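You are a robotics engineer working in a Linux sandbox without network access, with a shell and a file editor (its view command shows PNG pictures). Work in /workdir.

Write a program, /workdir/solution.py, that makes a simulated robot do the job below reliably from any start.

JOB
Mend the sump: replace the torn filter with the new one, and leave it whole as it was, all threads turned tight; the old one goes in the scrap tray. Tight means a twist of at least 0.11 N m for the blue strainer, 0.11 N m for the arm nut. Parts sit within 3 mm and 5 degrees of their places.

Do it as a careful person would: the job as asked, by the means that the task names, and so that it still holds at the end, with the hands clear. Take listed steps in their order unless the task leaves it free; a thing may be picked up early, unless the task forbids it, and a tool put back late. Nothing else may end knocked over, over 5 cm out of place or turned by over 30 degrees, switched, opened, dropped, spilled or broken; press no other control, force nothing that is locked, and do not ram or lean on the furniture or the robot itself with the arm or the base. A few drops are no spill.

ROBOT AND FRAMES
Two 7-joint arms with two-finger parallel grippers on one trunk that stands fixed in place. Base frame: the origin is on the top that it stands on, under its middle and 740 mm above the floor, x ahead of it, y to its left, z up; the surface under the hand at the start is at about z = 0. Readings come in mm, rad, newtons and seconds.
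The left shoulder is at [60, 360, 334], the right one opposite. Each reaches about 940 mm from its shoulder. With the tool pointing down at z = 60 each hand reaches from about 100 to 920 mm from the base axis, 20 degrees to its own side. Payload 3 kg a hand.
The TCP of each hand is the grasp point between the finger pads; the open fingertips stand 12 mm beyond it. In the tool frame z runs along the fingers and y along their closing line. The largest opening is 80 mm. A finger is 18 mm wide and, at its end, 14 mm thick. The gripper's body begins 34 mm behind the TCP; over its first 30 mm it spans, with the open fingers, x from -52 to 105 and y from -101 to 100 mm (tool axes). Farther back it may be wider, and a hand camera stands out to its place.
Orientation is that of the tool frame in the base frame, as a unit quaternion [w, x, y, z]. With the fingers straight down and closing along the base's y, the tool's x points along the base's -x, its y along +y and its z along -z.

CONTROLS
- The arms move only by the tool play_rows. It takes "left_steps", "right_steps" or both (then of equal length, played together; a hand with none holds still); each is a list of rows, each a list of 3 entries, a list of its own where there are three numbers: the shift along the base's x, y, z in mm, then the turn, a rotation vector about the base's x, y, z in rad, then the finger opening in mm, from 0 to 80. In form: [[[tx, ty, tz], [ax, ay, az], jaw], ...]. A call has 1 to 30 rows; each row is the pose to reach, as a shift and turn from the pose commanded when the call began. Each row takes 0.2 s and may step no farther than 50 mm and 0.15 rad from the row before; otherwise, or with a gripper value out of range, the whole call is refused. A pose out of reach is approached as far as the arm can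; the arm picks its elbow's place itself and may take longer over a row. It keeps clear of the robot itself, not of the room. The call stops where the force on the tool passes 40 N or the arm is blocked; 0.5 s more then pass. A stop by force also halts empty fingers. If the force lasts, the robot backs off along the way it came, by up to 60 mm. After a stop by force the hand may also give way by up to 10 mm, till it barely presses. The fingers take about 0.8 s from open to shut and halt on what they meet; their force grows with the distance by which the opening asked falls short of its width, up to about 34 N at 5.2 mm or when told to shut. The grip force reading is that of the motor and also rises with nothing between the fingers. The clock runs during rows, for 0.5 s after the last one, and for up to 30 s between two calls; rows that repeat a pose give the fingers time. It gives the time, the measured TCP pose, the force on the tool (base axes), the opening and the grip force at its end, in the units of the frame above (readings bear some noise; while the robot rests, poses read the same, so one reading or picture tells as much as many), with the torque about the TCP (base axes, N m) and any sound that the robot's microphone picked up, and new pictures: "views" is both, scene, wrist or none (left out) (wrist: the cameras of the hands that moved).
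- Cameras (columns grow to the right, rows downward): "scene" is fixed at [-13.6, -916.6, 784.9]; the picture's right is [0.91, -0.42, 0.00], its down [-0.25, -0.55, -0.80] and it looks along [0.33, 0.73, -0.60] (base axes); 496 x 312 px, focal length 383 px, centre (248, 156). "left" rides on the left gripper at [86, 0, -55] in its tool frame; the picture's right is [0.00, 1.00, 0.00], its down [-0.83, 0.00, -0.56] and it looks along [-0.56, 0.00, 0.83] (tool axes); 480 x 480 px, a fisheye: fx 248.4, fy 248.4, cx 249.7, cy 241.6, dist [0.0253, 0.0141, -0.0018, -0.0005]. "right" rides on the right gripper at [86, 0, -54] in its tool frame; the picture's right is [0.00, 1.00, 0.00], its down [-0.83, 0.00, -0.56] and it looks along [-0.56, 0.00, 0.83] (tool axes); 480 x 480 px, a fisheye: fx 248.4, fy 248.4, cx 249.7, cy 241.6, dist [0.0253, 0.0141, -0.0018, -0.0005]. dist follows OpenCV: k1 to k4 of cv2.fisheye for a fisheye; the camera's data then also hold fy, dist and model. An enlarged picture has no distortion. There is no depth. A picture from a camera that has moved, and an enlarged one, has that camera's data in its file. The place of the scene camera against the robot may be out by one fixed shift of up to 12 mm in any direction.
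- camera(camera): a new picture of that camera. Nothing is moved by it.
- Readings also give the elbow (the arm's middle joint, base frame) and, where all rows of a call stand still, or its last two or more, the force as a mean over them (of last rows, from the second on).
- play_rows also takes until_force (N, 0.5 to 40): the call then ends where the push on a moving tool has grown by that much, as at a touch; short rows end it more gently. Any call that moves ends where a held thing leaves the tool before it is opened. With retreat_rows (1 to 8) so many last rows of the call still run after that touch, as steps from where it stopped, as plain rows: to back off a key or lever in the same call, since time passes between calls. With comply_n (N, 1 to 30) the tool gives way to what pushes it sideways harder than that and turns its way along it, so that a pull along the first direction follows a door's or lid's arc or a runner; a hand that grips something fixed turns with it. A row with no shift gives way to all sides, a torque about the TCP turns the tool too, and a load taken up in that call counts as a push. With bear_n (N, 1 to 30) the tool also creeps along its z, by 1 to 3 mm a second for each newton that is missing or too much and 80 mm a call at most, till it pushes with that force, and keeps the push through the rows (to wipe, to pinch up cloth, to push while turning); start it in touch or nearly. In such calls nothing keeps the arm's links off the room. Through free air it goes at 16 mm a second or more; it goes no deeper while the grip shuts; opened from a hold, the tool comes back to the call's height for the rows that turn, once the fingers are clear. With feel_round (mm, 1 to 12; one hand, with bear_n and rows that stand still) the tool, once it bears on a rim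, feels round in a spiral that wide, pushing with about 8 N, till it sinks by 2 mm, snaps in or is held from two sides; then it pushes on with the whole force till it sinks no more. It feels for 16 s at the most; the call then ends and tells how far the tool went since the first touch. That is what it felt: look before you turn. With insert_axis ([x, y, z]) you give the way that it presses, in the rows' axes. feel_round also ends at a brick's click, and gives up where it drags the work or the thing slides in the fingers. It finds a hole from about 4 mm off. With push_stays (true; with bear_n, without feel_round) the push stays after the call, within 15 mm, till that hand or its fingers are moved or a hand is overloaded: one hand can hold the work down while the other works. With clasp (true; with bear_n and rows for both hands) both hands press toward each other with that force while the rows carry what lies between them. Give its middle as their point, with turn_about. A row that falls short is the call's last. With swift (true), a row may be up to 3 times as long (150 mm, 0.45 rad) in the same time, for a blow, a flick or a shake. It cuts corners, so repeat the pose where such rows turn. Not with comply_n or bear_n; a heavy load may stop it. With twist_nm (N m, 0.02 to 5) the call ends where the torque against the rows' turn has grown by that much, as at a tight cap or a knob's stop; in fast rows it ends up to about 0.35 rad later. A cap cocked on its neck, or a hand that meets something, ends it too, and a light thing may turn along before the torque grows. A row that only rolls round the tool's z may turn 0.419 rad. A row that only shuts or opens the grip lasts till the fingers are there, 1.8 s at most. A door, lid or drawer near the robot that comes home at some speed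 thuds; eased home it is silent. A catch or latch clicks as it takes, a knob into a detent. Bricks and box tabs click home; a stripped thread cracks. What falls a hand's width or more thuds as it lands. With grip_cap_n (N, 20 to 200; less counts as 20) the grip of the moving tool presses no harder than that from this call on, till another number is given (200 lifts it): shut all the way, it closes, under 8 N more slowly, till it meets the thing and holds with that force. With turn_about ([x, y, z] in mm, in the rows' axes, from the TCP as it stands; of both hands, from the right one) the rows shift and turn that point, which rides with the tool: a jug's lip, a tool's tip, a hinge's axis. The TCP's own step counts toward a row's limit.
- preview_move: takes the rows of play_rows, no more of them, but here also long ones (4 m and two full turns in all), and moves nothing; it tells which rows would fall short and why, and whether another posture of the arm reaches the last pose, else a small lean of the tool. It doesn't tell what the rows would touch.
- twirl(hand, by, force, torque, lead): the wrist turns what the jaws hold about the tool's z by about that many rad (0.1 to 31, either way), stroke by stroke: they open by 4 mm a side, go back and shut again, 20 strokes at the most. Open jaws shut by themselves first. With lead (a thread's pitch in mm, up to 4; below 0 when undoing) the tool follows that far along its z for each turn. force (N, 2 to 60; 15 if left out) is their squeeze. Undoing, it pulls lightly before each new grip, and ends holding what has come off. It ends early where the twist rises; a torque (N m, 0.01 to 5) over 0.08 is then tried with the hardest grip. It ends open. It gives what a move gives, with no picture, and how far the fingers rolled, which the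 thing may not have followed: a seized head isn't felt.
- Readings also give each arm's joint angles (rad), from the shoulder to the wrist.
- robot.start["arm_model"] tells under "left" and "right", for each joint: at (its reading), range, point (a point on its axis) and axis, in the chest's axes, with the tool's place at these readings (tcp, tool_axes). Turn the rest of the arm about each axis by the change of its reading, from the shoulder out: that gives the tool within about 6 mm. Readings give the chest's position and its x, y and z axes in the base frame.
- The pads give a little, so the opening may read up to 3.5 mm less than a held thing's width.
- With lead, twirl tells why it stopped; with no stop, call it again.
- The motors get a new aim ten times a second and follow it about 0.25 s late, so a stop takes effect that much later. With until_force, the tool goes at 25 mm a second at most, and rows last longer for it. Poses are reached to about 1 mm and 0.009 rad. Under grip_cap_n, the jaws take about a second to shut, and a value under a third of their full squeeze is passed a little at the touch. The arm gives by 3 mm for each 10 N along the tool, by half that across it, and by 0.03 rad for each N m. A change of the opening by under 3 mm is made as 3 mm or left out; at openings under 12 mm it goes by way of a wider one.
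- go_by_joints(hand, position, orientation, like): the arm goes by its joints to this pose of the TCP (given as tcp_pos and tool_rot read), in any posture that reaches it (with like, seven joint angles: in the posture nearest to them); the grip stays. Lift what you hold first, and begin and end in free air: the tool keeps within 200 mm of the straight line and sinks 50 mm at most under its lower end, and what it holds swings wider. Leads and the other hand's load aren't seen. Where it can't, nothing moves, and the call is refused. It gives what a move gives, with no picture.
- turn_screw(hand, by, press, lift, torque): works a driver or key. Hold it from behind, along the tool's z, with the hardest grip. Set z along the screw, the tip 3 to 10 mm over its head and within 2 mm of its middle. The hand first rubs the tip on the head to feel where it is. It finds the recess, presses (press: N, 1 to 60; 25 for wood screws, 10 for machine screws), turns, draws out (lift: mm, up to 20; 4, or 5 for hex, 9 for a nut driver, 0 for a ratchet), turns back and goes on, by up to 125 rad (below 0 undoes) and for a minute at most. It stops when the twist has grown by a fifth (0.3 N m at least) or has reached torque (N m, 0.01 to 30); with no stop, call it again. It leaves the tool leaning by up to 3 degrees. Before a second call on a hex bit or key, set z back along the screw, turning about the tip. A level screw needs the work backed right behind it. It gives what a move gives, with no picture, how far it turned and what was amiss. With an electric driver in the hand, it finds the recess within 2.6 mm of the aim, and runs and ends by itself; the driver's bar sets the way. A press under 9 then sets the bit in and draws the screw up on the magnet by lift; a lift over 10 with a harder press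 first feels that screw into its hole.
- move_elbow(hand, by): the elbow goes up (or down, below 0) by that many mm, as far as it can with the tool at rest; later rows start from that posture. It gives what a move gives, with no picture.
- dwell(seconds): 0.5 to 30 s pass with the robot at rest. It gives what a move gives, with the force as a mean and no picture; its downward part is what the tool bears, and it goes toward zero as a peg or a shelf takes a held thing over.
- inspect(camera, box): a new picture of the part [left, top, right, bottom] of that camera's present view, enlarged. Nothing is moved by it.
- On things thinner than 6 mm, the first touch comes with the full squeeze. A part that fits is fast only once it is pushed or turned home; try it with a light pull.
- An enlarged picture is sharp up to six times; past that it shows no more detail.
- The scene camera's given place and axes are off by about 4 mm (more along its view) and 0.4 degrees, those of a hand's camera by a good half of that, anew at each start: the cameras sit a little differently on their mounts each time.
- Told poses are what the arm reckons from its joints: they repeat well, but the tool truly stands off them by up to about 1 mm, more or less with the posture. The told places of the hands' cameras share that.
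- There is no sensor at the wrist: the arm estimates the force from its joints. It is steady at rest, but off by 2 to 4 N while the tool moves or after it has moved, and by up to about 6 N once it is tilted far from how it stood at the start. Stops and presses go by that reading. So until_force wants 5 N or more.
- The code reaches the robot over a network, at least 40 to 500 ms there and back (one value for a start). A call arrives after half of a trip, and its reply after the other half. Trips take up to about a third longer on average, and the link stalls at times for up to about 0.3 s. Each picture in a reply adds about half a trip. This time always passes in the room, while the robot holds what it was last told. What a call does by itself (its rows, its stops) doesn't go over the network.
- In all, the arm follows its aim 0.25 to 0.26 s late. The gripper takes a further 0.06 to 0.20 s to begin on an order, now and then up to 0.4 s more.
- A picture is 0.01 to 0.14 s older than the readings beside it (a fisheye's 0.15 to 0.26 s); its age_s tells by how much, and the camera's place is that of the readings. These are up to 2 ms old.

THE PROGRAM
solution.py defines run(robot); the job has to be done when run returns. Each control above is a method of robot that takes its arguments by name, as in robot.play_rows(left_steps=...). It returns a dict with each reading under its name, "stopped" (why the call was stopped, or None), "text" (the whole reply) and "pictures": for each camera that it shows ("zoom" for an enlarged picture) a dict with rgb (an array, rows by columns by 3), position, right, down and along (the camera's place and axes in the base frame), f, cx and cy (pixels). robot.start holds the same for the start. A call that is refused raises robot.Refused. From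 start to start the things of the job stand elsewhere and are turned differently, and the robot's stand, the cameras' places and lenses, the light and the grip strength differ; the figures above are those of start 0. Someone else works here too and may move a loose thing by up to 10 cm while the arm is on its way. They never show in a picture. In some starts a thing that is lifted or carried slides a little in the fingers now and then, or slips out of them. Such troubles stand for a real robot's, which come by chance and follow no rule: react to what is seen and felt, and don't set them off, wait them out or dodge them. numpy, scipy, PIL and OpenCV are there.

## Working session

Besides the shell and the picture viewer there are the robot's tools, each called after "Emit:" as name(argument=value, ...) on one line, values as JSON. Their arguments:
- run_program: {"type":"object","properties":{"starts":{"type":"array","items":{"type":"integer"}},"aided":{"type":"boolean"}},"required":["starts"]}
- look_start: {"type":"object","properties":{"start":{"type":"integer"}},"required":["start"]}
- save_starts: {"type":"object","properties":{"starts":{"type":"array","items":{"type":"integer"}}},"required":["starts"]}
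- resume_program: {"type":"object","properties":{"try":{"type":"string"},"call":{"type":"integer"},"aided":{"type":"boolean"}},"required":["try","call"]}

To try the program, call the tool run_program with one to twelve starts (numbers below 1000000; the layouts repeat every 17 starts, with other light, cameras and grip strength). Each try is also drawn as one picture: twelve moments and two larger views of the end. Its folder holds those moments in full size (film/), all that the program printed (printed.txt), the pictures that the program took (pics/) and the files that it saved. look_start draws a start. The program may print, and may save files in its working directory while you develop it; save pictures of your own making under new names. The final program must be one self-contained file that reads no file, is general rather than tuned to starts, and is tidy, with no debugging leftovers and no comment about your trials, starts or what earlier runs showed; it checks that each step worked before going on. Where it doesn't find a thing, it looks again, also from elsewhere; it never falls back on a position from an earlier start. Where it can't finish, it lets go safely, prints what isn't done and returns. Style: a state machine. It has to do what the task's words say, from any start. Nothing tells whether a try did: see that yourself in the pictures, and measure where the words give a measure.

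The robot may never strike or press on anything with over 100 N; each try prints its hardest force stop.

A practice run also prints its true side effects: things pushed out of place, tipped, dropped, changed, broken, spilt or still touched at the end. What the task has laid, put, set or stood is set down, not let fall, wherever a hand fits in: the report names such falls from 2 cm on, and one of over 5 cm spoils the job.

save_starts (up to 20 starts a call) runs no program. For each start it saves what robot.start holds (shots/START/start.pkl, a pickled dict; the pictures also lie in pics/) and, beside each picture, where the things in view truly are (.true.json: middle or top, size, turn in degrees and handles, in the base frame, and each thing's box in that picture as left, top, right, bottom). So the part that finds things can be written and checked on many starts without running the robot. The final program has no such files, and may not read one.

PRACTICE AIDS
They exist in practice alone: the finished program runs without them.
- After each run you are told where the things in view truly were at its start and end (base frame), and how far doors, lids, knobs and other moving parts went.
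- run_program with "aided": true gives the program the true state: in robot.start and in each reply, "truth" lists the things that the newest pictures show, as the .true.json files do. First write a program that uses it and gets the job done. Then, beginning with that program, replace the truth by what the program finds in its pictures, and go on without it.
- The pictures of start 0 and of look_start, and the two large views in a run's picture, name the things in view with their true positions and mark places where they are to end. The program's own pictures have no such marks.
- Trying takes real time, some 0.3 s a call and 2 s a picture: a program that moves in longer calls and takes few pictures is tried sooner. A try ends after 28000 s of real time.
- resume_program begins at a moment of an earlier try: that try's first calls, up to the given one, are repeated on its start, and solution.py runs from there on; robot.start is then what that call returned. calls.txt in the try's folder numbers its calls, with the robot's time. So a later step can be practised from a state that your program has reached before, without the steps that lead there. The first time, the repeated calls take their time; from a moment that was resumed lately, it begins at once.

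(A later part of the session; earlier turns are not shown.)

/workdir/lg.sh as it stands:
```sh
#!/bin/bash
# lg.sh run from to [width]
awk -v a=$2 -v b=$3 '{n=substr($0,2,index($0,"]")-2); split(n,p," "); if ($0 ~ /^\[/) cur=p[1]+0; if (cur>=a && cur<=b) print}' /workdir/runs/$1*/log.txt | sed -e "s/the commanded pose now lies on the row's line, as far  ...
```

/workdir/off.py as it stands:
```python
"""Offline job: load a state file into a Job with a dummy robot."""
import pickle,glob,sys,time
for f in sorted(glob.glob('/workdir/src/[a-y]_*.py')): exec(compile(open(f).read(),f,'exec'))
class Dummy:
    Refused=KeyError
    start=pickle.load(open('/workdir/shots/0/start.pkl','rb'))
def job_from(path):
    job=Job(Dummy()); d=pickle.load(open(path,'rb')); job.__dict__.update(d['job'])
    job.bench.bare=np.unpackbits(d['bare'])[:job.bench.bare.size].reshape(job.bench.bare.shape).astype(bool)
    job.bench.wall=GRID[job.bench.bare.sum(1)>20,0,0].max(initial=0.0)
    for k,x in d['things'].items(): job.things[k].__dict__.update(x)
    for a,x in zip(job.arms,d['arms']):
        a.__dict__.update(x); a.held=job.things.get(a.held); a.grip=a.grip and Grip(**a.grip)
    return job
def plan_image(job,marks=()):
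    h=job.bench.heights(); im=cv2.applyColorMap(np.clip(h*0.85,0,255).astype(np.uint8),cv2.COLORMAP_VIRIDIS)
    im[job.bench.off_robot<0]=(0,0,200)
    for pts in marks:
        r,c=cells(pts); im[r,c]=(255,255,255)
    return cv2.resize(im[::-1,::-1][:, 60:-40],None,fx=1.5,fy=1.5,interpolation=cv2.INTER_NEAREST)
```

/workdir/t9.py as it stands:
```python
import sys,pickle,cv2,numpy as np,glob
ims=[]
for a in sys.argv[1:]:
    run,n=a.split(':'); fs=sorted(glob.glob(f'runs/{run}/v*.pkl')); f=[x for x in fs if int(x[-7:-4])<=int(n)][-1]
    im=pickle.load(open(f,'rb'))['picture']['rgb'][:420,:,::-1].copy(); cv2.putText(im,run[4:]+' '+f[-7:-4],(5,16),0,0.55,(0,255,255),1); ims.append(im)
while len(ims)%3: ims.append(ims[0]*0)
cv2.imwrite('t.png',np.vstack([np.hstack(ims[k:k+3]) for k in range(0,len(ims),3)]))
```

Emit:
run_program(starts=[112,113,114,115,116,117,118,119,120,121,122,123])

```text
start 112: the program ran to its end; ended at 853 s after 504 calls; force stops 0; side effects: none; picture: runs/051_start112/film.png
truly, at the start (base frame, mm): filter middle [418.0, -462.0, 29.0], turned 138.0 degrees; steel screen middle [370.0, -100.0, 81.0], turned -90.0 degrees; spray arm middle [370.0, -145.0, 123.0], turned -90.0 degrees; blue strainer middle [370.0, -60.0, 72.0], turned -90.0 degrees; arm nut middle [370.0, -145.0, 146.0], turned -90.0 degrees; scrap tray top [346.0, -325.0, 4.0], turned 63.0 degrees; scrap tray middle [346.0, -325.0, 14.0], turned 63.0 degrees; sump leaflet middle [609.0, 208.0, 133.0], turned -92.0 degrees
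truly, at the end (base frame, mm): steel screen middle [370.0, -100.0, 81.0], turned -90.0 degrees; spray arm middle [371.0, -144.0, 123.0], turned -90.0 degrees; blue strainer middle [370.0, -60.0, 72.0], turned -98.0 degrees; arm nut middle [370.0, -145.0, 146.0], turned 101.0 degrees; torn filter middle [348.0, -325.0, 33.0], turned -112.0 degrees; scrap tray top [346.0, -325.0, 4.0], turned 63.0 degrees; sump leaflet middle [609.0, 208.0, 133.0], turned -92.0 degrees
The blue strainer is tight: it bore 0.48 N m.
The arm nut is tight: it bore 0.49 N m.
The sump is mended.

start 113: the program ran to its end; ended at 1084 s after 539 calls; force stops 0; side effects: none; picture: runs/051_start113/film.png
truly, at the start (base frame, mm): filter middle [80.0, -187.0, 29.0], turned -116.0 degrees; steel screen middle [320.0, -50.0, 81.0], turned -90.0 degrees; spray arm middle [320.0, -95.0, 123.0], turned -90.0 degrees; blue strainer middle [320.0, -10.0, 72.0], turned -90.0 degrees; arm nut middle [320.0, -95.0, 146.0], turned -90.0 degrees; scrap tray top [391.0, -289.0, 4.0], turned 62.0 degrees; sump leaflet middle [513.0, 285.0, 133.0], turned -86.0 degrees; scrap tray middle [391.0, -289.0, 14.0], turned 62.0 degrees
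truly, at the end (base frame, mm): steel screen middle [320.0, -50.0, 81.0], turned -90.0 degrees; spray arm middle [320.0, -94.0, 123.0], turned -90.0 degrees; blue strainer middle [320.0, -10.0, 72.0], turned -6.0 degrees; arm nut middle [320.0, -95.0, 146.0], turned 147.0 degrees; torn filter middle [394.0, -290.0, 33.0], turned -108.0 degrees; scrap tray top [391.0, -289.0, 4.0], turned 62.0 degrees; sump leaflet middle [513.0, 285.0, 133.0], turned -86.0 degrees
Trouble: the fingers didn't get hold of the steel screen.
The blue strainer is tight: it bore 0.44 N m.
The arm nut is tight: it bore 0.62 N m.
The sump is mended.

start 114: the program ran to its end; ended at 951 s after 505 calls; force stops 16, the hardest at 96 N; side effects: none; picture: runs/051_start114/film.png
truly, at the start (base frame, mm): filter middle [136.0, -113.0, 29.0], turned 167.0 degrees; steel screen middle [320.0, -50.0, 81.0], turned -90.0 degrees; spray arm middle [320.0, -95.0, 123.0], turned -90.0 degrees; blue strainer middle [320.0, -10.0, 72.0], turned -90.0 degrees; arm nut middle [320.0, -95.0, 146.0], turned -90.0 degrees; scrap tray top [256.0, -371.0, 4.0], turned -87.0 degrees; sump leaflet middle [548.0, 231.0, 133.0], turned -86.0 degrees; scrap tray middle [256.0, -371.0, 14.0], turned -87.0 degrees
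truly, at the end (base frame, mm): filter middle [321.0, -11.0, 41.0], turned -116.0 degrees; steel screen middle [320.0, -50.0, 81.0], turned -90.0 degrees; spray arm middle [510.0, -331.0, 11.0], turned -135.0 degrees; blue strainer middle [348.0, 171.0, 25.0], turned -168.0 degrees; arm nut middle [430.0, -250.0, 11.0], turned -134.0 degrees; torn filter middle [257.0, -372.0, 33.0], turned -105.0 degrees; scrap tray top [256.0, -371.0, 4.0], turned -87.0 degrees
): the force on the tool passed its limit at 64 N (the readings are from after the stop); the commanded pose is now the measured one.
Trouble: no hand can get at the steel screen.
Trouble: the right arm stopped on its way: stopped in row 5 (right hand): the force on the tool passed its limit at 90 N (the readings are from after the stop); the commanded pose is now the measured one.
Trouble: no hand can get at the steel screen.
Trouble: the right arm stopped on its way: stopped in row 4 (right hand): the force on the tool passed its limit at 93 N (the readings are from after the stop); the commanded pose is now the measured one.
Trouble: no hand can get at the steel screen.
Trouble: the right arm stopped on its way: stopped in row 4 (right hand): the force on the tool passed its limit at 92 N (the readings are from after the stop); the commanded pose is now the measured one.
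Trouble: no hand can get at the steel screen.
Trouble: the right arm stopped on its way: stopped in row 4 (right hand): the force on the tool passed its limit at 62 N (the readings are from after the stop); the commanded pose is now the measured one.
Trouble: no hand can get at the steel screen.
Trouble: the right arm stopped on its way: stopped in row 5 (right hand): the force on the tool passed its limit at 84 N (the readings are from after the stop); the commanded pose is now the measured one.
Trouble: no hand can get at the steel screen.
Trouble: the right arm stopped on its way: stopped in row 4 (right hand): the force on the tool passed its limit at 72 N (the readings are from after the stop); the commanded pose is now the measured one.
Trouble: no hand can get at the steel screen.
Trouble: the right arm stopped on its way: stopped in row 4 (right hand): the force on the tool passed its limit at 96 N (the readings are from after the stop); the commanded pose is now the measured one.
Trouble: no hand can get at the steel screen.
Trouble: the right arm stopped on its way: stopped in row 4 (right hand): the force on the tool passed its limit at 89 N (the readings are from after the stop); the commanded pose is now the measured one.
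Trouble: no hand can get at the steel screen.
Trouble: the right arm stopped on its way: stopped in row 4 (right hand): the force on the tool passed its limit at 52 N (the readings are from after the stop); the commanded pose is now the measured one.
Giving up: can't turn the steel screen over.
Not in place: steel screen, blue strainer, spray arm, arm nut

start 115: the program ran to its end; ended at 1051 s after 517 calls; force stops 0; side effects: none; picture: runs/051_start115/film.png
truly, at the start (base frame, mm): filter middle [192.0, -229.0, 29.0], turned 29.0 degrees; steel screen middle [370.0, -200.0, 81.0], turned -90.0 degrees; spray arm middle [370.0, -245.0, 123.0], turned -90.0 degrees; blue strainer middle [370.0, -160.0, 72.0], turned -90.0 degrees; arm nut middle [370.0, -245.0, 146.0], turned -90.0 degrees; scrap tray top [302.0, -497.0, 4.0], turned 158.0 degrees; sump leaflet middle [602.0, 72.0, 133.0], turned -98.0 degrees; scrap tray middle [302.0, -497.0, 14.0], turned 158.0 degrees
truly, at the end (base frame, mm): steel screen middle [370.0, -200.0, 81.0], turned -90.0 degrees; spray arm middle [370.0, -246.0, 123.0], turned -90.0 degrees; blue strainer middle [370.0, -160.0, 72.0], turned -97.0 degrees; arm nut middle [370.0, -245.0, 146.0], turned 2.0 degrees; torn filter middle [301.0, -496.0, 33.0], turned 156.0 degrees; scrap tray top [302.0, -497.0, 4.0], turned 158.0 degrees
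The blue strainer is tight: it bore 0.50 N m.
The arm nut is tight: it bore 0.63 N m.
The sump is mended.

start 116: the program ran to its end; ended at 1038 s after 558 calls; force stops 0; side effects: none; picture: runs/051_start116/film.png
truly, at the start (base frame, mm): filter middle [316.0, -443.0, 29.0], turned 9.0 degrees; steel screen middle [320.0, -250.0, 81.0], turned -90.0 degrees; spray arm middle [320.0, -295.0, 123.0], turned -90.0 degrees; blue strainer middle [320.0, -210.0, 72.0], turned -90.0 degrees; arm nut middle [320.0, -295.0, 146.0], turned -90.0 degrees; scrap tray top [176.0, -617.0, 4.0], turned 42.0 degrees; sump leaflet middle [579.0, -5.0, 133.0], turned -89.0 degrees; scrap tray middle [176.0, -617.0, 14.0], turned 42.0 degrees
truly, at the end (base frame, mm): steel screen middle [320.0, -250.0, 81.0], turned -90.0 degrees; spray arm middle [320.0, -296.0, 123.0], turned -90.0 degrees; blue strainer middle [320.0, -210.0, 72.0], turned -97.0 degrees; arm nut middle [320.0, -295.0, 146.0], turned -3.0 degrees; torn filter middle [180.0, -618.0, 33.0], turned 128.0 degrees; scrap tray top [176.0, -617.0, 4.0], turned 42.0 degrees
Trouble: the torn filter slipped in the left hand.
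The blue strainer is tight: it bore 0.55 N m.
The arm nut is tight: it bore 0.72 N m.
The sump is mended.

start 117: the program ran to its end; ended at 1083 s after 569 calls; force stops 0; side effects: none; picture: runs/051_start117/film.png
truly, at the start (base frame, mm): filter middle [164.0, -166.0, 29.0], turned -148.0 degrees; steel screen middle [370.0, -50.0, 81.0], turned -90.0 degrees; spray arm middle [370.0, -95.0, 123.0], turned -90.0 degrees; blue strainer middle [370.0, -10.0, 72.0], turned -90.0 degrees; arm nut middle [370.0, -95.0, 146.0], turned -90.0 degrees; scrap tray top [348.0, -432.0, 4.0], turned -93.0 degrees; sump leaflet middle [595.0, 90.0, 133.0], turned -86.0 degrees; scrap tray middle [348.0, -432.0, 14.0], turned -93.0 degrees
truly, at the end (base frame, mm): steel screen middle [370.0, -50.0, 81.0], turned -90.0 degrees; spray arm middle [370.0, -94.0, 123.0], turned -90.0 degrees; blue strainer middle [370.0, -10.0, 72.0], turned -81.0 degrees; arm nut middle [370.0, -95.0, 146.0], turned -34.0 degrees; torn filter middle [351.0, -433.0, 33.0], turned -150.0 degrees; scrap tray top [348.0, -432.0, 4.0], turned -93.0 degrees
The blue strainer is tight: it bore 0.58 N m.
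The arm nut is tight: it bore 0.39 N m.
The sump is mended.

start 118: the program ran to its end; ended at 995 s after 584 calls; force stops 0; side effects: none; picture: runs/051_start118/film.png
truly, at the start (base frame, mm): filter middle [145.0, -252.0, 29.0], turned 92.0 degrees; steel screen middle [320.0, -50.0, 81.0], turned -90.0 degrees; spray arm middle [320.0, -95.0, 123.0], turned -90.0 degrees; blue strainer middle [320.0, -10.0, 72.0], turned -90.0 degrees; arm nut middle [320.0, -95.0, 146.0], turned -90.0 degrees; scrap tray top [468.0, -386.0, 4.0], turned -58.0 degrees; sump leaflet middle [550.0, 134.0, 133.0], turned -81.0 degrees; scrap tray middle [468.0, -386.0, 14.0], turned -58.0 degrees
truly, at the end (base frame, mm): steel screen middle [320.0, -50.0, 81.0], turned -90.0 degrees; spray arm middle [320.0, -96.0, 123.0], turned -90.0 degrees; blue strainer middle [320.0, -10.0, 72.0], turned -96.0 degrees; arm nut middle [320.0, -95.0, 146.0], turned -2.0 degrees; torn filter middle [468.0, -387.0, 33.0], turned -16.0 degrees; scrap tray top [468.0, -386.0, 4.0], turned -58.0 degrees; sump leaflet middle [550.0, 134.0, 133.0], turned -81.0 degrees; scrap tray middle [468.0, -386.0, 14.0], turned -58.0 degrees
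Trouble: the torn filter slipped in the left hand.
Trouble: the blue strainer has slid in the fingers.
The blue strainer is tight: it bore 0.32 N m.
The arm nut is tight: it bore 0.31 N m.
The sump is mended.

start 119: the program ran to its end; ended at 982 s after 559 calls; force stops 0; side effects: none; picture: runs/051_start119/film.png
truly, at the start (base frame, mm): filter middle [252.0, -309.0, 29.0], turned 118.0 degrees; steel screen middle [320.0, -50.0, 81.0], turned -90.0 degrees; spray arm middle [320.0, -95.0, 123.0], turned -90.0 degrees; blue strainer middle [320.0, -10.0, 72.0], turned -90.0 degrees; arm nut middle [320.0, -95.0, 146.0], turned -90.0 degrees; scrap tray top [361.0, -405.0, 4.0], turned -95.0 degrees; sump leaflet middle [564.0, 181.0, 133.0], turned -84.0 degrees; scrap tray middle [361.0, -405.0, 14.0], turned -95.0 degrees
truly, at the end (base frame, mm): steel screen middle [320.0, -50.0, 81.0], turned -90.0 degrees; spray arm middle [320.0, -94.0, 123.0], turned -90.0 degrees; blue strainer middle [320.0, -10.0, 72.0], turned -6.0 degrees; arm nut middle [320.0, -95.0, 146.0], turned 12.0 degrees; torn filter middle [365.0, -407.0, 33.0], turned -126.0 degrees; scrap tray top [361.0, -405.0, 4.0], turned -95.0 degrees; sump leaflet middle [564.0, 181.0, 133.0], turned -84.0 degrees
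The blue strainer is tight: it bore 0.42 N m.
The arm nut is tight: it bore 0.41 N m.
The sump is mended.

start 120: the program ran to its end; ended at 1301 s after 622 calls; force stops 0; side effects: none; picture: runs/051_start120/film.png
truly, at the start (base frame, mm): filter middle [148.0, -210.0, 29.0], turned 145.0 degrees; steel screen middle [370.0, -100.0, 81.0], turned -90.0 degrees; spray arm middle [370.0, -145.0, 123.0], turned -90.0 degrees; blue strainer middle [370.0, -60.0, 72.0], turned -90.0 degrees; arm nut middle [370.0, -145.0, 146.0], turned -90.0 degrees; scrap tray top [469.0, -356.0, 4.0], turned -59.0 degrees; sump leaflet middle [603.0, 118.0, 133.0], turned -87.0 degrees; scrap tray middle [469.0, -356.0, 14.0], turned -59.0 degrees
truly, at the end (base frame, mm): steel screen middle [370.0, -100.0, 81.0], turned -90.0 degrees; spray arm middle [369.0, -145.0, 123.0], turned -90.0 degrees; blue strainer middle [370.0, -60.0, 72.0], turned -98.0 degrees; arm nut middle [370.0, -145.0, 146.0], turned -18.0 degrees; torn filter middle [469.0, -356.0, 33.0], turned -143.0 degrees; scrap tray top [469.0, -356.0, 4.0], turned -59.0 degrees; scrap tray middle [469.0, -356.0, 14.0], turned -59.0 degrees
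Trouble: the filter slipped in the left hand.
Trouble: the filter isn't where it was.
Trouble: no hand can get at the filter.
Trouble: the filter isn't where it was.
The blue strainer is tight: it bore 0.75 N m.
The arm nut is tight: it bore 0.37 N m.
The sump is mended.

start 121: the program ran to its end; ended at 996 s after 534 calls; force stops 0; side effects: none; picture: runs/051_start121/film.png
truly, at the start (base frame, mm): filter middle [133.0, -210.0, 29.0], turned -41.0 degrees; steel screen middle [370.0, -100.0, 81.0], turned -90.0 degrees; spray arm middle [370.0, -145.0, 123.0], turned -90.0 degrees; blue strainer middle [370.0, -60.0, 72.0], turned -90.0 degrees; arm nut middle [370.0, -145.0, 146.0], turned -90.0 degrees; scrap tray top [262.0, -428.0, 4.0], turned 10.0 degrees; sump leaflet middle [590.0, 130.0, 133.0], turned -78.0 degrees; scrap tray middle [262.0, -428.0, 14.0], turned 10.0 degrees
truly, at the end (base frame, mm): steel screen middle [370.0, -100.0, 81.0], turned -90.0 degrees; spray arm middle [370.0, -144.0, 123.0], turned -90.0 degrees; blue strainer middle [370.0, -60.0, 72.0], turned -96.0 degrees; arm nut middle [370.0, -145.0, 146.0], turned 4.0 degrees; torn filter middle [264.0, -429.0, 33.0], turned 149.0 degrees; scrap tray top [262.0, -428.0, 4.0], turned 10.0 degrees; sump leaflet middle [590.0, 130.0, 133.0], turned -78.0 degrees
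The blue strainer is tight: it bore 0.48 N m.
The arm nut is tight: it bore 0.56 N m.
The sump is mended.

start 122: the program ran to its end; ended at 1387 s after 834 calls; force stops 0; side effects: none; picture: runs/051_start122/film.png
truly, at the start (base frame, mm): filter middle [245.0, -350.0, 29.0], turned 87.0 degrees; steel screen middle [370.0, -150.0, 81.0], turned -90.0 degrees; spray arm middle [370.0, -195.0, 123.0], turned -90.0 degrees; blue strainer middle [370.0, -110.0, 72.0], turned -90.0 degrees; arm nut middle [370.0, -195.0, 146.0], turned -90.0 degrees; scrap tray top [523.0, -362.0, 4.0], turned -125.0 degrees; sump leaflet middle [586.0, 138.0, 133.0], turned -90.0 degrees; scrap tray middle [523.0, -362.0, 14.0], turned -125.0 degrees
truly, at the end (base frame, mm): steel screen middle [370.0, -150.0, 81.0], turned -90.0 degrees; spray arm middle [371.0, -194.0, 123.0], turned -90.0 degrees; blue strainer middle [370.0, -110.0, 72.0], turned 138.0 degrees; arm nut middle [370.0, -195.0, 146.0], turned 6.0 degrees; torn filter middle [524.0, -364.0, 33.0], turned -10.0 degrees; scrap tray top [523.0, -362.0, 4.0], turned -125.0 degrees; sump leaflet middle [586.0, 138.0, 133.0], turned -90.0 degrees; scrap tray middle [523.0, -362.0, 14.0], turned -125.0 degrees
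Trouble: the blue strainer slipped in the left hand.
Trouble: the blue strainer doesn't lie as it seemed to.
Trouble: there is no clear way for the right hand.
Trouble: the blue strainer has slid in the fingers.
Trouble: the blue strainer has slid in the fingers.
Trouble: the blue strainer isn't where it was.
Trouble: the blue strainer slipped in the left hand.
The blue strainer is tight: it bore 0.50 N m.
The arm nut is tight: it bore 0.49 N m.
The sump is mended.

start 123: the program ran to its end; ended at 944 s after 529 calls; force stops 0; side effects: none; picture: runs/051_start123/film.png
truly, at the start (base frame, mm): filter middle [279.0, -256.0, 29.0], turned -67.0 degrees; steel screen middle [320.0, -50.0, 81.0], turned -90.0 degrees; spray arm middle [320.0, -95.0, 123.0], turned -90.0 degrees; blue strainer middle [320.0, -10.0, 72.0], turned -90.0 degrees; arm nut middle [320.0, -95.0, 146.0], turned -90.0 degrees; scrap tray top [506.0, -351.0, 4.0], turned -92.0 degrees; sump leaflet middle [582.0, 182.0, 133.0], turned -87.0 degrees; scrap tray middle [506.0, -351.0, 14.0], turned -92.0 degrees
truly, at the end (base frame, mm): steel screen middle [320.0, -50.0, 81.0], turned -90.0 degrees; spray arm middle [320.0, -94.0, 123.0], turned -90.0 degrees; blue strainer middle [320.0, -10.0, 72.0], turned -96.0 degrees; arm nut middle [320.0, -95.0, 146.0], turned -10.0 degrees; torn filter middle [508.0, -351.0, 33.0], turned -139.0 degrees; scrap tray top [506.0, -351.0, 4.0], turned -92.0 degrees; sump leaflet middle [582.0, 182.0, 133.0], turned -87.0 degrees; scrap tray middle [506.0, -351.0, 14.0], turned -92.0 degrees
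Trouble: the fingers didn't get hold of the steel screen.
The blue strainer is tight: it bore 0.49 N m.
The arm nut is tight: it bore 0.50 N m.
The sump is mended.
```

```bash
cd /workdir && ls runs/051_start114 && cut -c1-170 runs/051_start114/printed.txt | head -20; ls runs/051_start114/pics | tail -40; wc -l runs/051_start114/calls.txt; head -3 runs/051_start114/calls.txt
```

```text
calls.txt
film
film.png
pics
printed.txt
solution.py
Trouble: the steel screen slipped in the right hand.
Trouble: the steel screen isn't where it was.
Trouble: the right arm stopped on its way: stopped in row 14 (right hand): the force on the tool passed its limit at 86 N (the readings are from after the stop); the comm
Trouble: the steel screen isn't where it was.
Trouble: no hand can get at the steel screen.
Trouble: the right arm stopped on its way: stopped in row 15 (right hand): the force on the tool passed its limit at 40 N (the readings are from after the stop); the comm
Trouble: no hand can get at the steel screen.
Trouble: the right arm stopped on its way: stopped in row 4 (right hand): the force on the tool passed its limit at 40 N (the readings are from after the stop); the comma
Trouble: no hand can get at the steel screen.
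Trouble: the right arm stopped on its way: stopped in row 4 (right hand): the force on the tool passed its limit at 64 N (the readings are from after the stop); the comma
Trouble: no hand can get at the steel screen.
Trouble: the right arm stopped on its way: stopped in row 4 (right hand): the force on the tool passed its limit at 89 N (the readings are from after the stop); the comma
Trouble: no hand can get at the steel screen.
Trouble: the right arm stopped on its way: stopped in row 5 (right hand): the force on the tool passed its limit at 93 N (the readings are from after the stop); the comma
Trouble: no hand can get at the steel screen.
Trouble: the right arm stopped on its way: stopped in row 3 (right hand): the force on the tool passed its limit at 64 N (the readings are from after the stop); the comma
Trouble: no hand can get at the steel screen.
Trouble: the right arm stopped on its way: stopped in row 5 (right hand): the force on the tool passed its limit at 90 N (the readings are from after the stop); the comma
Trouble: no hand can get at the steel screen.
Trouble: the right arm stopped on its way: stopped in row 4 (right hand): the force on the tool passed its limit at 93 N (the readings are from after the stop); the comma
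416_left.json
416_left.png
419_left.json
419_left.png
427_right.json
427_right.png
430_right.json
430_right.png
433_right.json
433_right.png
436_right.json
436_right.png
440_right.json
440_right.png
447_left.json
447_left.png
450_left.json
450_left.png
453_left.json
453_left.png
456_left.json
456_left.png
459_left.json
459_left.png
463_left.json
463_left.png
466_left.json
466_left.png
469_left.json
469_left.png
472_left.json
472_left.png
484_right.json
484_right.png
489_right.json
489_right.png
492_right.json
492_right.png
495_right.json
495_right.png
505 runs/051_start114/calls.txt
1 1.5 s preview_move
2 4.4 s play_rows
3 6.7 s go_by_joints
```

View /workdir/runs/051_start114/film.png

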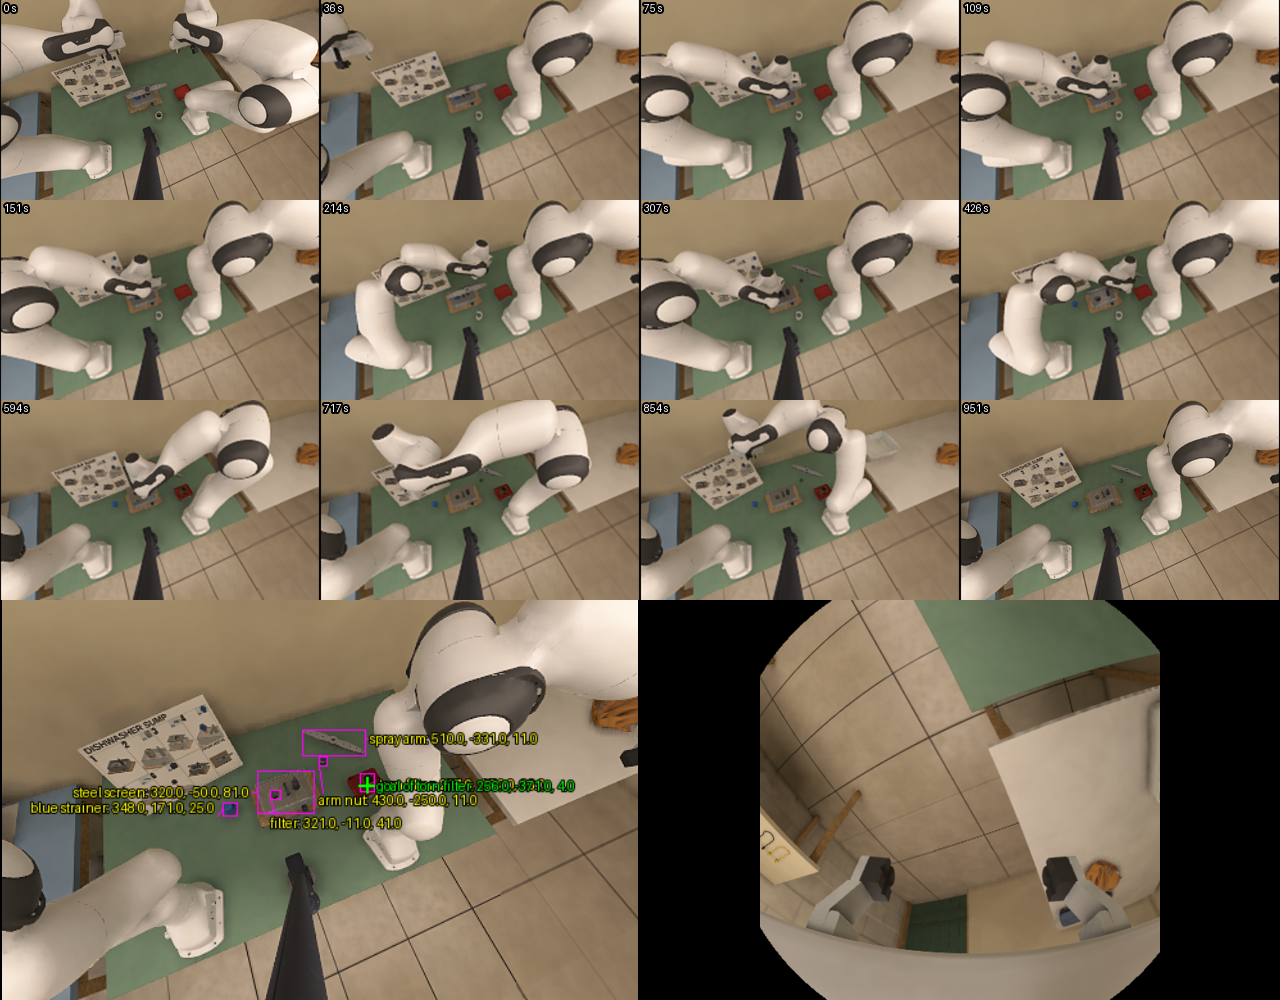

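```bash
cd /workdir && ls runs/051_start114/pics/*.png | sed 's/.*\///' | tr '\n' ' '; echo; cat runs/051_start114/pics/416_left.json | head -50; sed -n 330,420p runs/051_start114/calls.txt | tr '\n' ';'
```

```text
000_left.png 000_right.png 000_scene.png 007_right.png 011_right.png 014_right.png 018_right.png 021_right.png 031_left.png 035_left.png 038_left.png 042_left.png 045_left.png 162_left.png 171_left.png 186_right.png 195_right.png 229_left.png 237_left.png 252_right.png 261_right.png 275_left.png 284_left.png 287_left.png 290_left.png 294_left.png 299_left.png 302_left.png 310_left.png 318_right.png 321_right.png 325_right.png 330_right.png 338_right.png 346_left.png 349_left.png 353_left.png 357_left.png 366_left.png 373_right.png 376_right.png 380_right.png 385_right.png 394_right.png 397_right.png 400_right.png 408_left.png 413_left.png 416_left.png 419_left.png 427_right.png 430_right.png 433_right.png 436_right.png 440_right.png 447_left.png 450_left.png 453_left.png 456_left.png 459_left.png 463_left.png 466_left.png 469_left.png 472_left.png 484_right.png 489_right.png 492_right.png 495_right.png 
{"position": [438.5, 88.9, 320.2], "right": [-0.2871, 0.958, 0.0002], "down": [0.7909, 0.2369, 0.5643], "along": [0.5405, 0.1622, -0.8256], "f": 248.4, "cx": 249.7, "cy": 241.6, "fy": 248.4, "dist": [0.0253, 0.0141, -0.0018, -0.0005], "model": "fisheye", "age_s": 0.251}330 580.7 s play_rows;331 583.4 s play_rows;332 585.4 s play_rows;333 585.5 s camera;334 587.8 s play_rows;335 588.1 s preview_move;336 593.6 s play_rows;337 593.7 s camera;338 595.0 s play_rows;339 598.7 s play_rows;340 601.2 s play_rows;341 604.2 s play_rows;342 606.8 s dwell;343 609.9 s play_rows;344 610.1 s preview_move;345 611.8 s play_rows;346 611.9 s camera;347 612.7 s preview_move;348 616.4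 s play_rows;349 616.5 s camera;350 617.3 s preview_move;351 623.2 s play_rows;352 623.3 s camera;353 623.8 s preview_move;354 630.0 s play_rows;355 634.3 s go_by_joints;356 636.1 s go_by_joints;357 636.5 s preview_move;358 640.5 s play_rows;359 640.7 s camera;360 642.1 s play_rows;361 645.2 s play_rows;362 645.4 s preview_move;363 649.7 s play_rows;364 649.8 s camera;365 650.6 s preview_move;366 654.2 s play_rows;367 654.5 s camera;368 655.0 s preview_move;369 660.9 s play_rows;370 661.0 s camera;371 680.6 s preview_move;372 686.1 s play_rows;373 688.1 s go_by_joints;374 692.3 s go_by_joints;375 692.5 s preview_move;376 694.4 s play_rows;377 694.5 s camera;378 695.2 s preview_move;379 698.9 s play_rows;380 699.0 s camera;381 699.9 s preview_move;382 703.5 s play_rows;383 703.6 s camera;384 704.6 s preview_move;385 711.2 s play_rows;386 711.4 s camera;387 711.9 s preview_move;388 716.7 s play_rows;389 716.9 s camera;390 717.7 s preview_move;391 721.6 s play_rows;392 725.6 s go_by_joints;393 728.2 s go_by_joints;394 728.4 s preview_move;395 730.3 s play_rows;396 730.4 s camera;397 731.1 s preview_move;398 734.8 s play_rows;399 734.9 s camera;400 735.5 s preview_move;401 739.2 s play_rows;402 739.3 s camera;403 740.0 s preview_move;404 746.6 s play_rows;405 746.8 s camera;406 747.6 s preview_move;407 752.5 s play_rows;408 752.6 s camera;409 753.4 s preview_move;410 756.5 s play_rows;411 756.6 s camera;412 757.2 s preview_move;413 760.9 s play_rows;414 761.0 s camera;415 761.6 s preview_move;416 767.4 s play_rows;417 767.5 s camera;418 791.4 s preview_move;419 794.6 s play_rows;420 794.8 s camera;
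```

```bash
cd /workdir && cat > m2.py <<'E'
import sys,cv2,numpy as np
run=sys.argv[1]; ims=[]
for n in sys.argv[2:]:
    im=cv2.imread(f'runs/{run}/pics/{n}.png')[:420].copy(); cv2.putText(im,n,(5,16),0,0.55,(0,255,255),1); ims.append(im)
while len(ims)%3: ims.append(ims[0]*0)
cv2.imwrite('t.png',np.vstack([np.hstack(ims[k:k+3]) for k in range(0,len(ims),3)]))
E
python3 m2.py 051_start114 385_right 394_right 397_right 400_right 408_left 413_left 416_left 419_left 427_right
```

```text
(no output)
```

View /workdir/t.png

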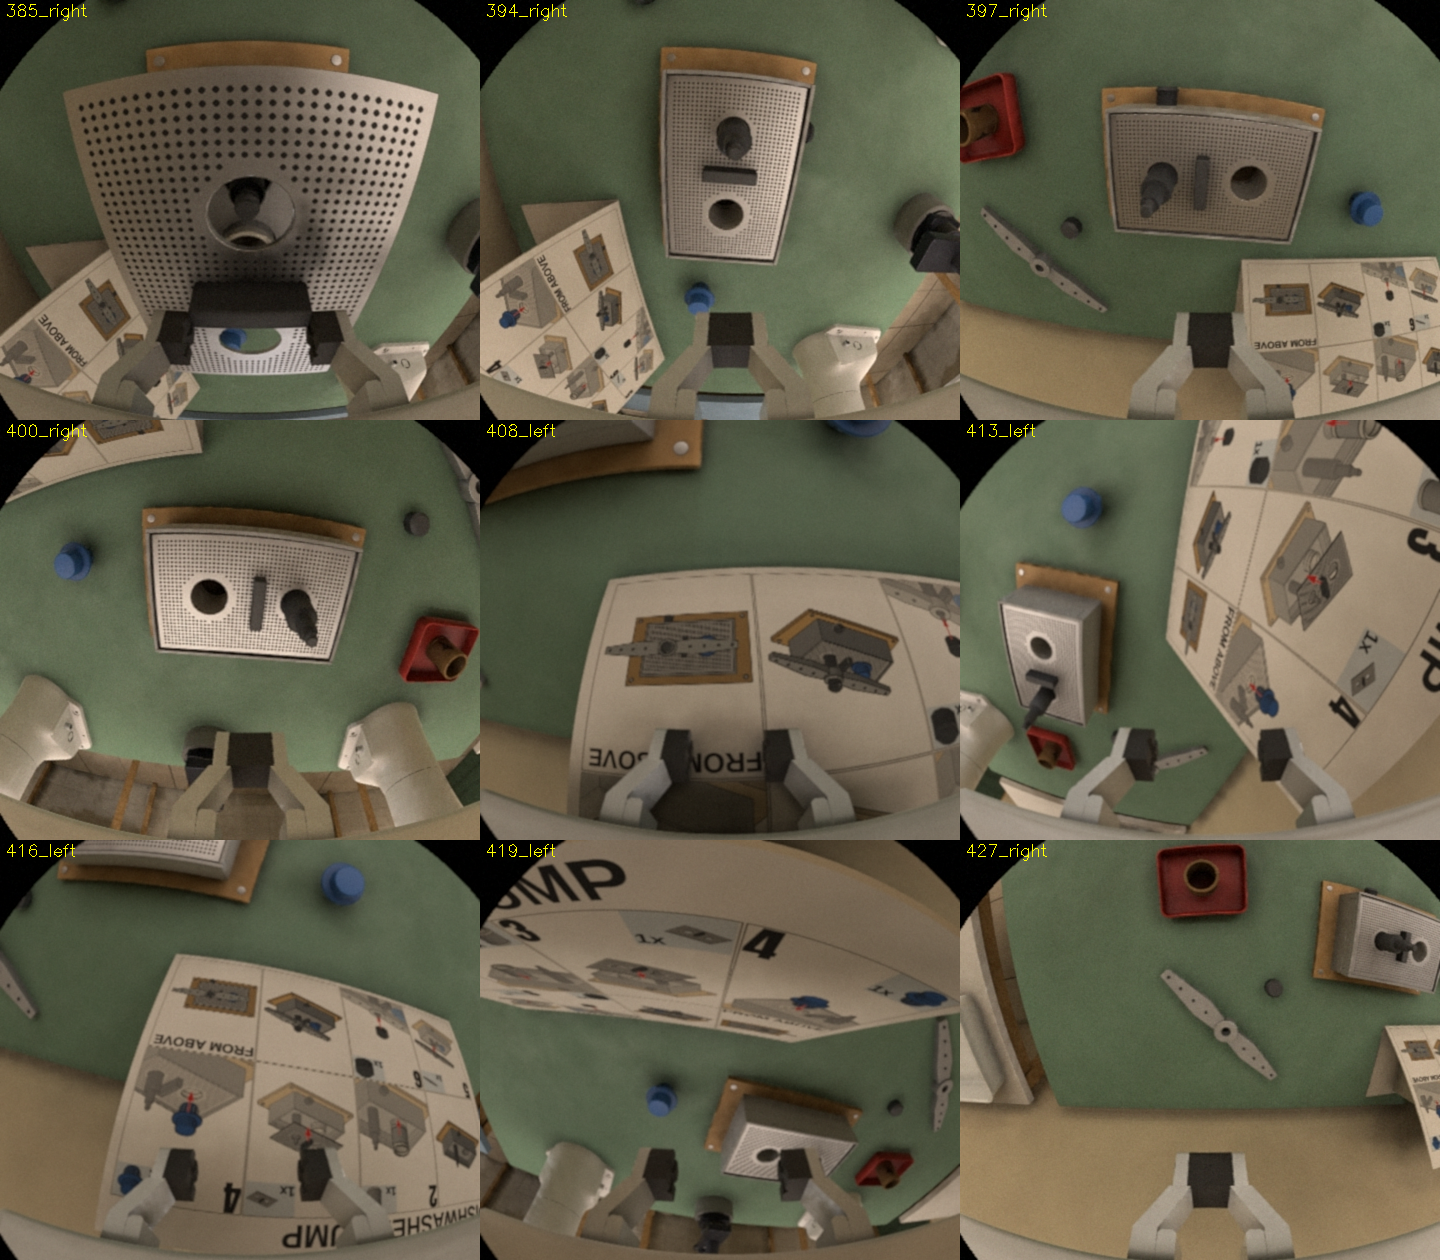

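```bash
cd /workdir && cat t5.py; grep -h "shut_on" runs/05[0]_*/log.txt runs/038*/log.txt | grep -o " o [0-9.]*" | awk '$2>43 && $2<52 {print int($2*2)/2}' | sort -n | uniq -c | tr '\n' ';'; echo; for s in 102 106; do echo == $s; grep -E "STATE|PRINT|INJECT|examine|sight" runs/050_start$s/log.txt | sed -n '/INJECT/,$p' | cut -c1-230 | tail -42; done
```

```text
from off import *
import types
def view_of(path):
    d=pickle.load(open(path,'rb'))
    arm=types.SimpleNamespace(tool=d['tool'],mount=d['mount'],opening=d['opening'],white=d['white'])
    return View(d['picture'],arm),d
if __name__=='__main__':
  T=make_things(); th=T['spray arm']; ims=[]
  for n in (450,453,461,494):
    v,d=view_of(f'runs/038_start80/v{n:03d}.pkl'); t=d['truth']['spray arm']; c=t['centre']
    im=cv2.resize(d['picture']['rgb'][...,::-1].copy(),None,fx=1.4,fy=1.4); ims.append(im)
    s=Search([v],th,[])
    for rest in (th.rests[0],th.rests[2]):
        fits=s.on_table(np.array(c),100,rest)
        print(n,t['tilt'],lean_of(rest),[(round(q,2),round(fit_edges([v],th.shape,w)[1],2),w[:2,3].round(1)) for q,w in fits])
  cv2.imwrite('t.png',np.vstack([np.hstack(ims[:2]),np.hstack(ims[2:])]))
      1 44.5;      1 45;      2 45.5;      5 46;     10 46.5;     19 47;      7 47.5;      1 48;     22 49.5;
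== 102
[577 1120.9] STATE NUDGE spray arm
[582 1132.5]   photo sight<nudge<work
[582 1132.5] PRINT Trouble: the spray arm isn't where it was.
[582 1132.5] STATE RECOVER 
[584 1137.9] STATE FIND spray arm
[587 1144.0]   photo examine<find<work
[587 1144.0]   examine [spray arm:(70.1 -50.5 21.5 y108.2 l180.0), (70.4 -50.4 21.5 y108.3 l180.0)] -> True 0.7s TRUE [73.0, -52.0, 11.0] y-162.0 t180 [0.0, 22.0]
[587 1144.0] STATE TURN_OVER spray arm
[587 1144.0] PRINT Trouble: no hand can get at the spray arm.
[587 1144.0] STATE NUDGE spray arm
[592 1154.9]   photo sight<nudge<work
[592 1154.9] PRINT Trouble: the spray arm isn't where it was.
[592 1154.9] STATE RECOVER 
[594 1160.4] STATE FIND spray arm
[597 1166.5]   photo examine<find<work
[597 1166.5]   examine [spray arm:(70.4 -50.6 21.5 y108.1 l180.0), (187.5 -14.0 21.5 y108.0 l180.0)] -> True 0.6s TRUE [73.0, -52.0, 11.0] y-162.0 t180 [0.0, 22.0]
[597 1166.5] STATE TURN_OVER spray arm
[597 1166.5] PRINT Trouble: no hand can get at the spray arm.
[597 1166.5] STATE NUDGE spray arm
[601 1175.4]   photo sight<nudge<work
[601 1175.4] PRINT Trouble: the spray arm isn't where it was.
[601 1175.4] STATE RECOVER 
[603 1180.8] STATE FIND spray arm
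[606 1186.9]   photo examine<find<work
[606 1186.9]   examine [spray arm:(70.3 -50.6 21.5 y108.2 l180.0), (70.4 -50.6 21.5 y108.1 l180.0)] -> True 0.7s TRUE [73.0, -52.0, 11.0] y-162.0 t180 [0.0, 22.0]
[606 1186.9] STATE TURN_OVER spray arm
[606 1186.9] PRINT Trouble: no hand can get at the spray arm.
[606 1186.9] STATE NUDGE spray arm
[611 1198.5]   photo sight<nudge<work
[611 1198.5] PRINT Trouble: the spray arm isn't where it was.
[611 1198.5] STATE RECOVER 
[613 1203.9] STATE FIND spray arm
[616 1210.0]   photo examine<find<work
[616 1210.0]   examine [spray arm:(70.9 -50.4 21.5 y108.1 l180.0), (187.6 -14.0 21.5 y108.0 l180.0)] -> True 0.7s TRUE [73.0, -52.0, 11.0] y-162.0 t180 [0.0, 22.0]
[616 1210.0] STATE TURN_OVER spray arm
[616 1210.0] PRINT Trouble: no hand can get at the spray arm.
[616 1210.0] STATE NUDGE spray arm
[620 1218.8]   photo sight<nudge<work
[620 1218.8] PRINT Trouble: the spray arm isn't where it was.
[620 1218.8] STATE RECOVER 
[622 1224.3] PRINT Giving up: can't find the spray arm.
[625 1233.5] PRINT Not in place: spray arm, arm nut
== 106
[658 1562.5]   photo sight<nudge<work
[658 1562.5] PRINT Trouble: the spray arm isn't where it was.
[658 1562.5] STATE RECOVER 
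[660 1568.3] STATE FIND spray arm
[663 1572.6]   photo examine<find<work
[666 1580.1]   photo examine<find<work
[666 1580.1]   examine [spray arm:(453.5 -70.3 20.6 y-6.1 l90.0), (452.4 -74.5 20.6 y-6.5 l90.0)] -> True 3.0s TRUE [465.0, -73.0, 20.0] y-96.0 t90 [0.0, 40.0]
[666 1580.1] STATE TURN_OVER spray arm
[666 1580.1] PRINT Trouble: no hand can get at the spray arm.
[666 1580.1] STATE NUDGE spray arm
[675 1607.4]   photo sight<nudge<work
[675 1607.4] PRINT Trouble: the spray arm isn't where it was.
[675 1607.4] STATE RECOVER 
[677 1613.3] STATE FIND spray arm
[680 1617.7]   photo examine<find<work
[680 1617.7]   examine [spray arm:(452.5 -70.1 20.6 y-6.5 l90.0), (453.5 -70.3 20.6 y-6.1 l90.0)] -> True 1.1s TRUE [465.0, -73.0, 20.0] y-96.0 t90 [0.0, 40.0]
[680 1617.7] STATE TURN_OVER spray arm
[680 1617.7] PRINT Trouble: no hand can get at the spray arm.
[680 1617.7] STATE NUDGE spray arm
[689 1644.6]   photo sight<nudge<work
[689 1644.6] PRINT Trouble: the spray arm isn't where it was.
[689 1644.6] STATE RECOVER 
[691 1650.4] STATE FIND spray arm
[694 1654.2]   photo examine<find<work
[694 1654.2]   examine [spray arm:(453.6 -71.8 20.6 y-6.3 l90.0), (452.5 -70.1 20.6 y-6.5 l90.0)] -> True 1.1s TRUE [465.0, -73.0, 20.0] y-96.0 t90 [0.0, 40.0]
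[694 1654.2] STATE TURN_OVER spray arm
[694 1654.2] PRINT Trouble: no hand can get at the spray arm.
[694 1654.2] STATE NUDGE spray arm
[703 1681.4]   photo sight<nudge<work
[703 1681.4] PRINT Trouble: the spray arm isn't where it was.
[703 1681.4] STATE RECOVER 
[705 1687.3] STATE FIND spray arm
[708 1690.9]   photo examine<find<work
[708 1690.9]   examine [spray arm:(452.6 -71.9 20.6 y-6.5 l90.0), (453.6 -71.8 20.6 y-6.3 l90.0)] -> True 1.0s TRUE [465.0, -73.0, 20.0] y-96.0 t90 [0.0, 40.0]
[708 1690.9] STATE TURN_OVER spray arm
[708 1690.9] PRINT Trouble: no hand can get at the spray arm.
[708 1690.9] STATE NUDGE spray arm
[717 1717.6]   photo sight<nudge<work
[717 1717.6] PRINT Trouble: the spray arm isn't where it was.
[717 1717.6] STATE RECOVER 
[719 1723.4] PRINT Giving up: can't find the spray arm.
[722 1732.9] PRINT Not in place: spray arm, arm nut
```

```bash
cd /workdir && python3 t9.py 050_start102:582 050_start102:587 050_start102:592 050_start106:658 050_start106:663 050_start106:666; ./lg.sh 050_start102 577 582 | sed 's/ J \[[^]]*\]//'; ./lg.sh 050_start106 666 675 | sed 's/ J \[[^]]*\]//'
```

```text
[577 1120.9] photo examine<find<work
[577 1120.9] locate [.,spray arm:(70.4 -50.4 21.5 y108.3 l180.0),[ 70.7 -50.5 21.5],250,[]] -> True 0.5s TRUE [73.0,-52.0,11.0] y-162.0 t180 [0.0,22.0]
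[577 1120.9] examine [spray arm:(70.4 -50.4 21.5 y108.3 l180.0),(70.7 -50.5 21.5 y108.2 l180.0)] -> True 0.7s TRUE [73.0,-52.0,11.0] y-162.0 t180 [0.0,22.0]
[577 1120.9] STATE TURN_OVER spray arm
[577 1120.9] PRINT Trouble: no hand can get at the spray arm.
[577 1120.9] STATE NUDGE spray arm
[579 1130.7] play r 30 (180.6 -14.8 89.1 y29.9 l19.9) F [-0.7,-1.6,1.7] Tz 0.15 o 79.9 
[580 1131.6] play r 1 (180.6 -14.7 89.2 y29.9 l20.0) F [-0.71,-1.65,1.74] Tz 0.16 o 79.9 
[581 1132.5] play r 1 {uf: 7.0} (180.6 -14.8 89.1 y29.9 l20.0) F [-0.7,-1.65,1.76] Tz 0.16 o 79.9 
[582 1132.5] photo sight<nudge<work
[582 1132.5] locate [.,spray arm:(70.4 -50.4 21.5 y108.3 l180.0),[ 70.4 -50.4 21.5],160,[]] -> False 1.0s TRUE [73.0,-52.0,11.0] y-162.0 t180 [0.0,22.0]
[582 1132.5] PRINT Trouble: the spray arm isn't where it was.
[582 1132.5] STATE RECOVER 
[666 1580.1] photo examine<find<work
[666 1580.1] locate [.,spray arm:(453.5 -70.3 20.6 y-6.1 l90.0),[452.4 -74.5 20.6],250,[]] -> True 0.6s TRUE [465.0,-73.0,20.0] y-96.0 t90 [0.0,40.0]
[666 1580.1] examine [spray arm:(453.5 -70.3 20.6 y-6.1 l90.0),(452.4 -74.5 20.6 y-6.5 l90.0)] -> True 3.0s TRUE [465.0,-73.0,20.0] y-96.0 t90 [0.0,40.0]
[666 1580.1] STATE TURN_OVER spray arm
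[666 1580.1] PRINT Trouble: no hand can get at the spray arm.
[666 1580.1] STATE NUDGE spray arm
[668 1585.3] play r 12 (479.9 -360.2 449.9 y-0.2 l0.3) F [-0.11,2.28,0.62] Tz 0.01 o 79.4 
[669 1589.8] swing r 0 (-117.8 -740.7 449.7 y-114.7 l0.1) F [1.5,1.4,-1.5] Tz 0.03 o 79.4 
[670 1592.5] swing l 0 (480.2 360.6 450.0 y0.0 l0.3) F [-0.8,0.2,-1.1] Tz -0.06 o 79.7 
[672 1597.8] play l 19 (496.6 -74.6 266.1 y-90.0 l0.2) F [-0.15,-0.24,-1.53] Tz 0.06 o 79.7 
[673 1604.7] play l 30 {uf: 7.0} (497.1 -74.1 118.5 y-90.0 l0.2) F [-0.5,-0.6,-0.9] Tz 0.13 o 79.7 
[674 1607.4] play l 9 {uf: 7.0} (497.1 -74.7 96.7 y-90.0 l0.2) F [-0.4,-0.5,-1.0] Tz 0.09 o 79.7 
[675 1607.4] photo sight<nudge<work
[675 1607.4] locate [.,spray arm:(453.5 -70.3 20.6 y-6.1 l90.0),[453.5 -70.3 20.6],160,[]] -> False 0.8s TRUE [465.0,-73.0,20.0] y-96.0 t90 [0.0,40.0]
[675 1607.4] PRINT Trouble: the spray arm isn't where it was.
[675 1607.4] STATE RECOVER 
```

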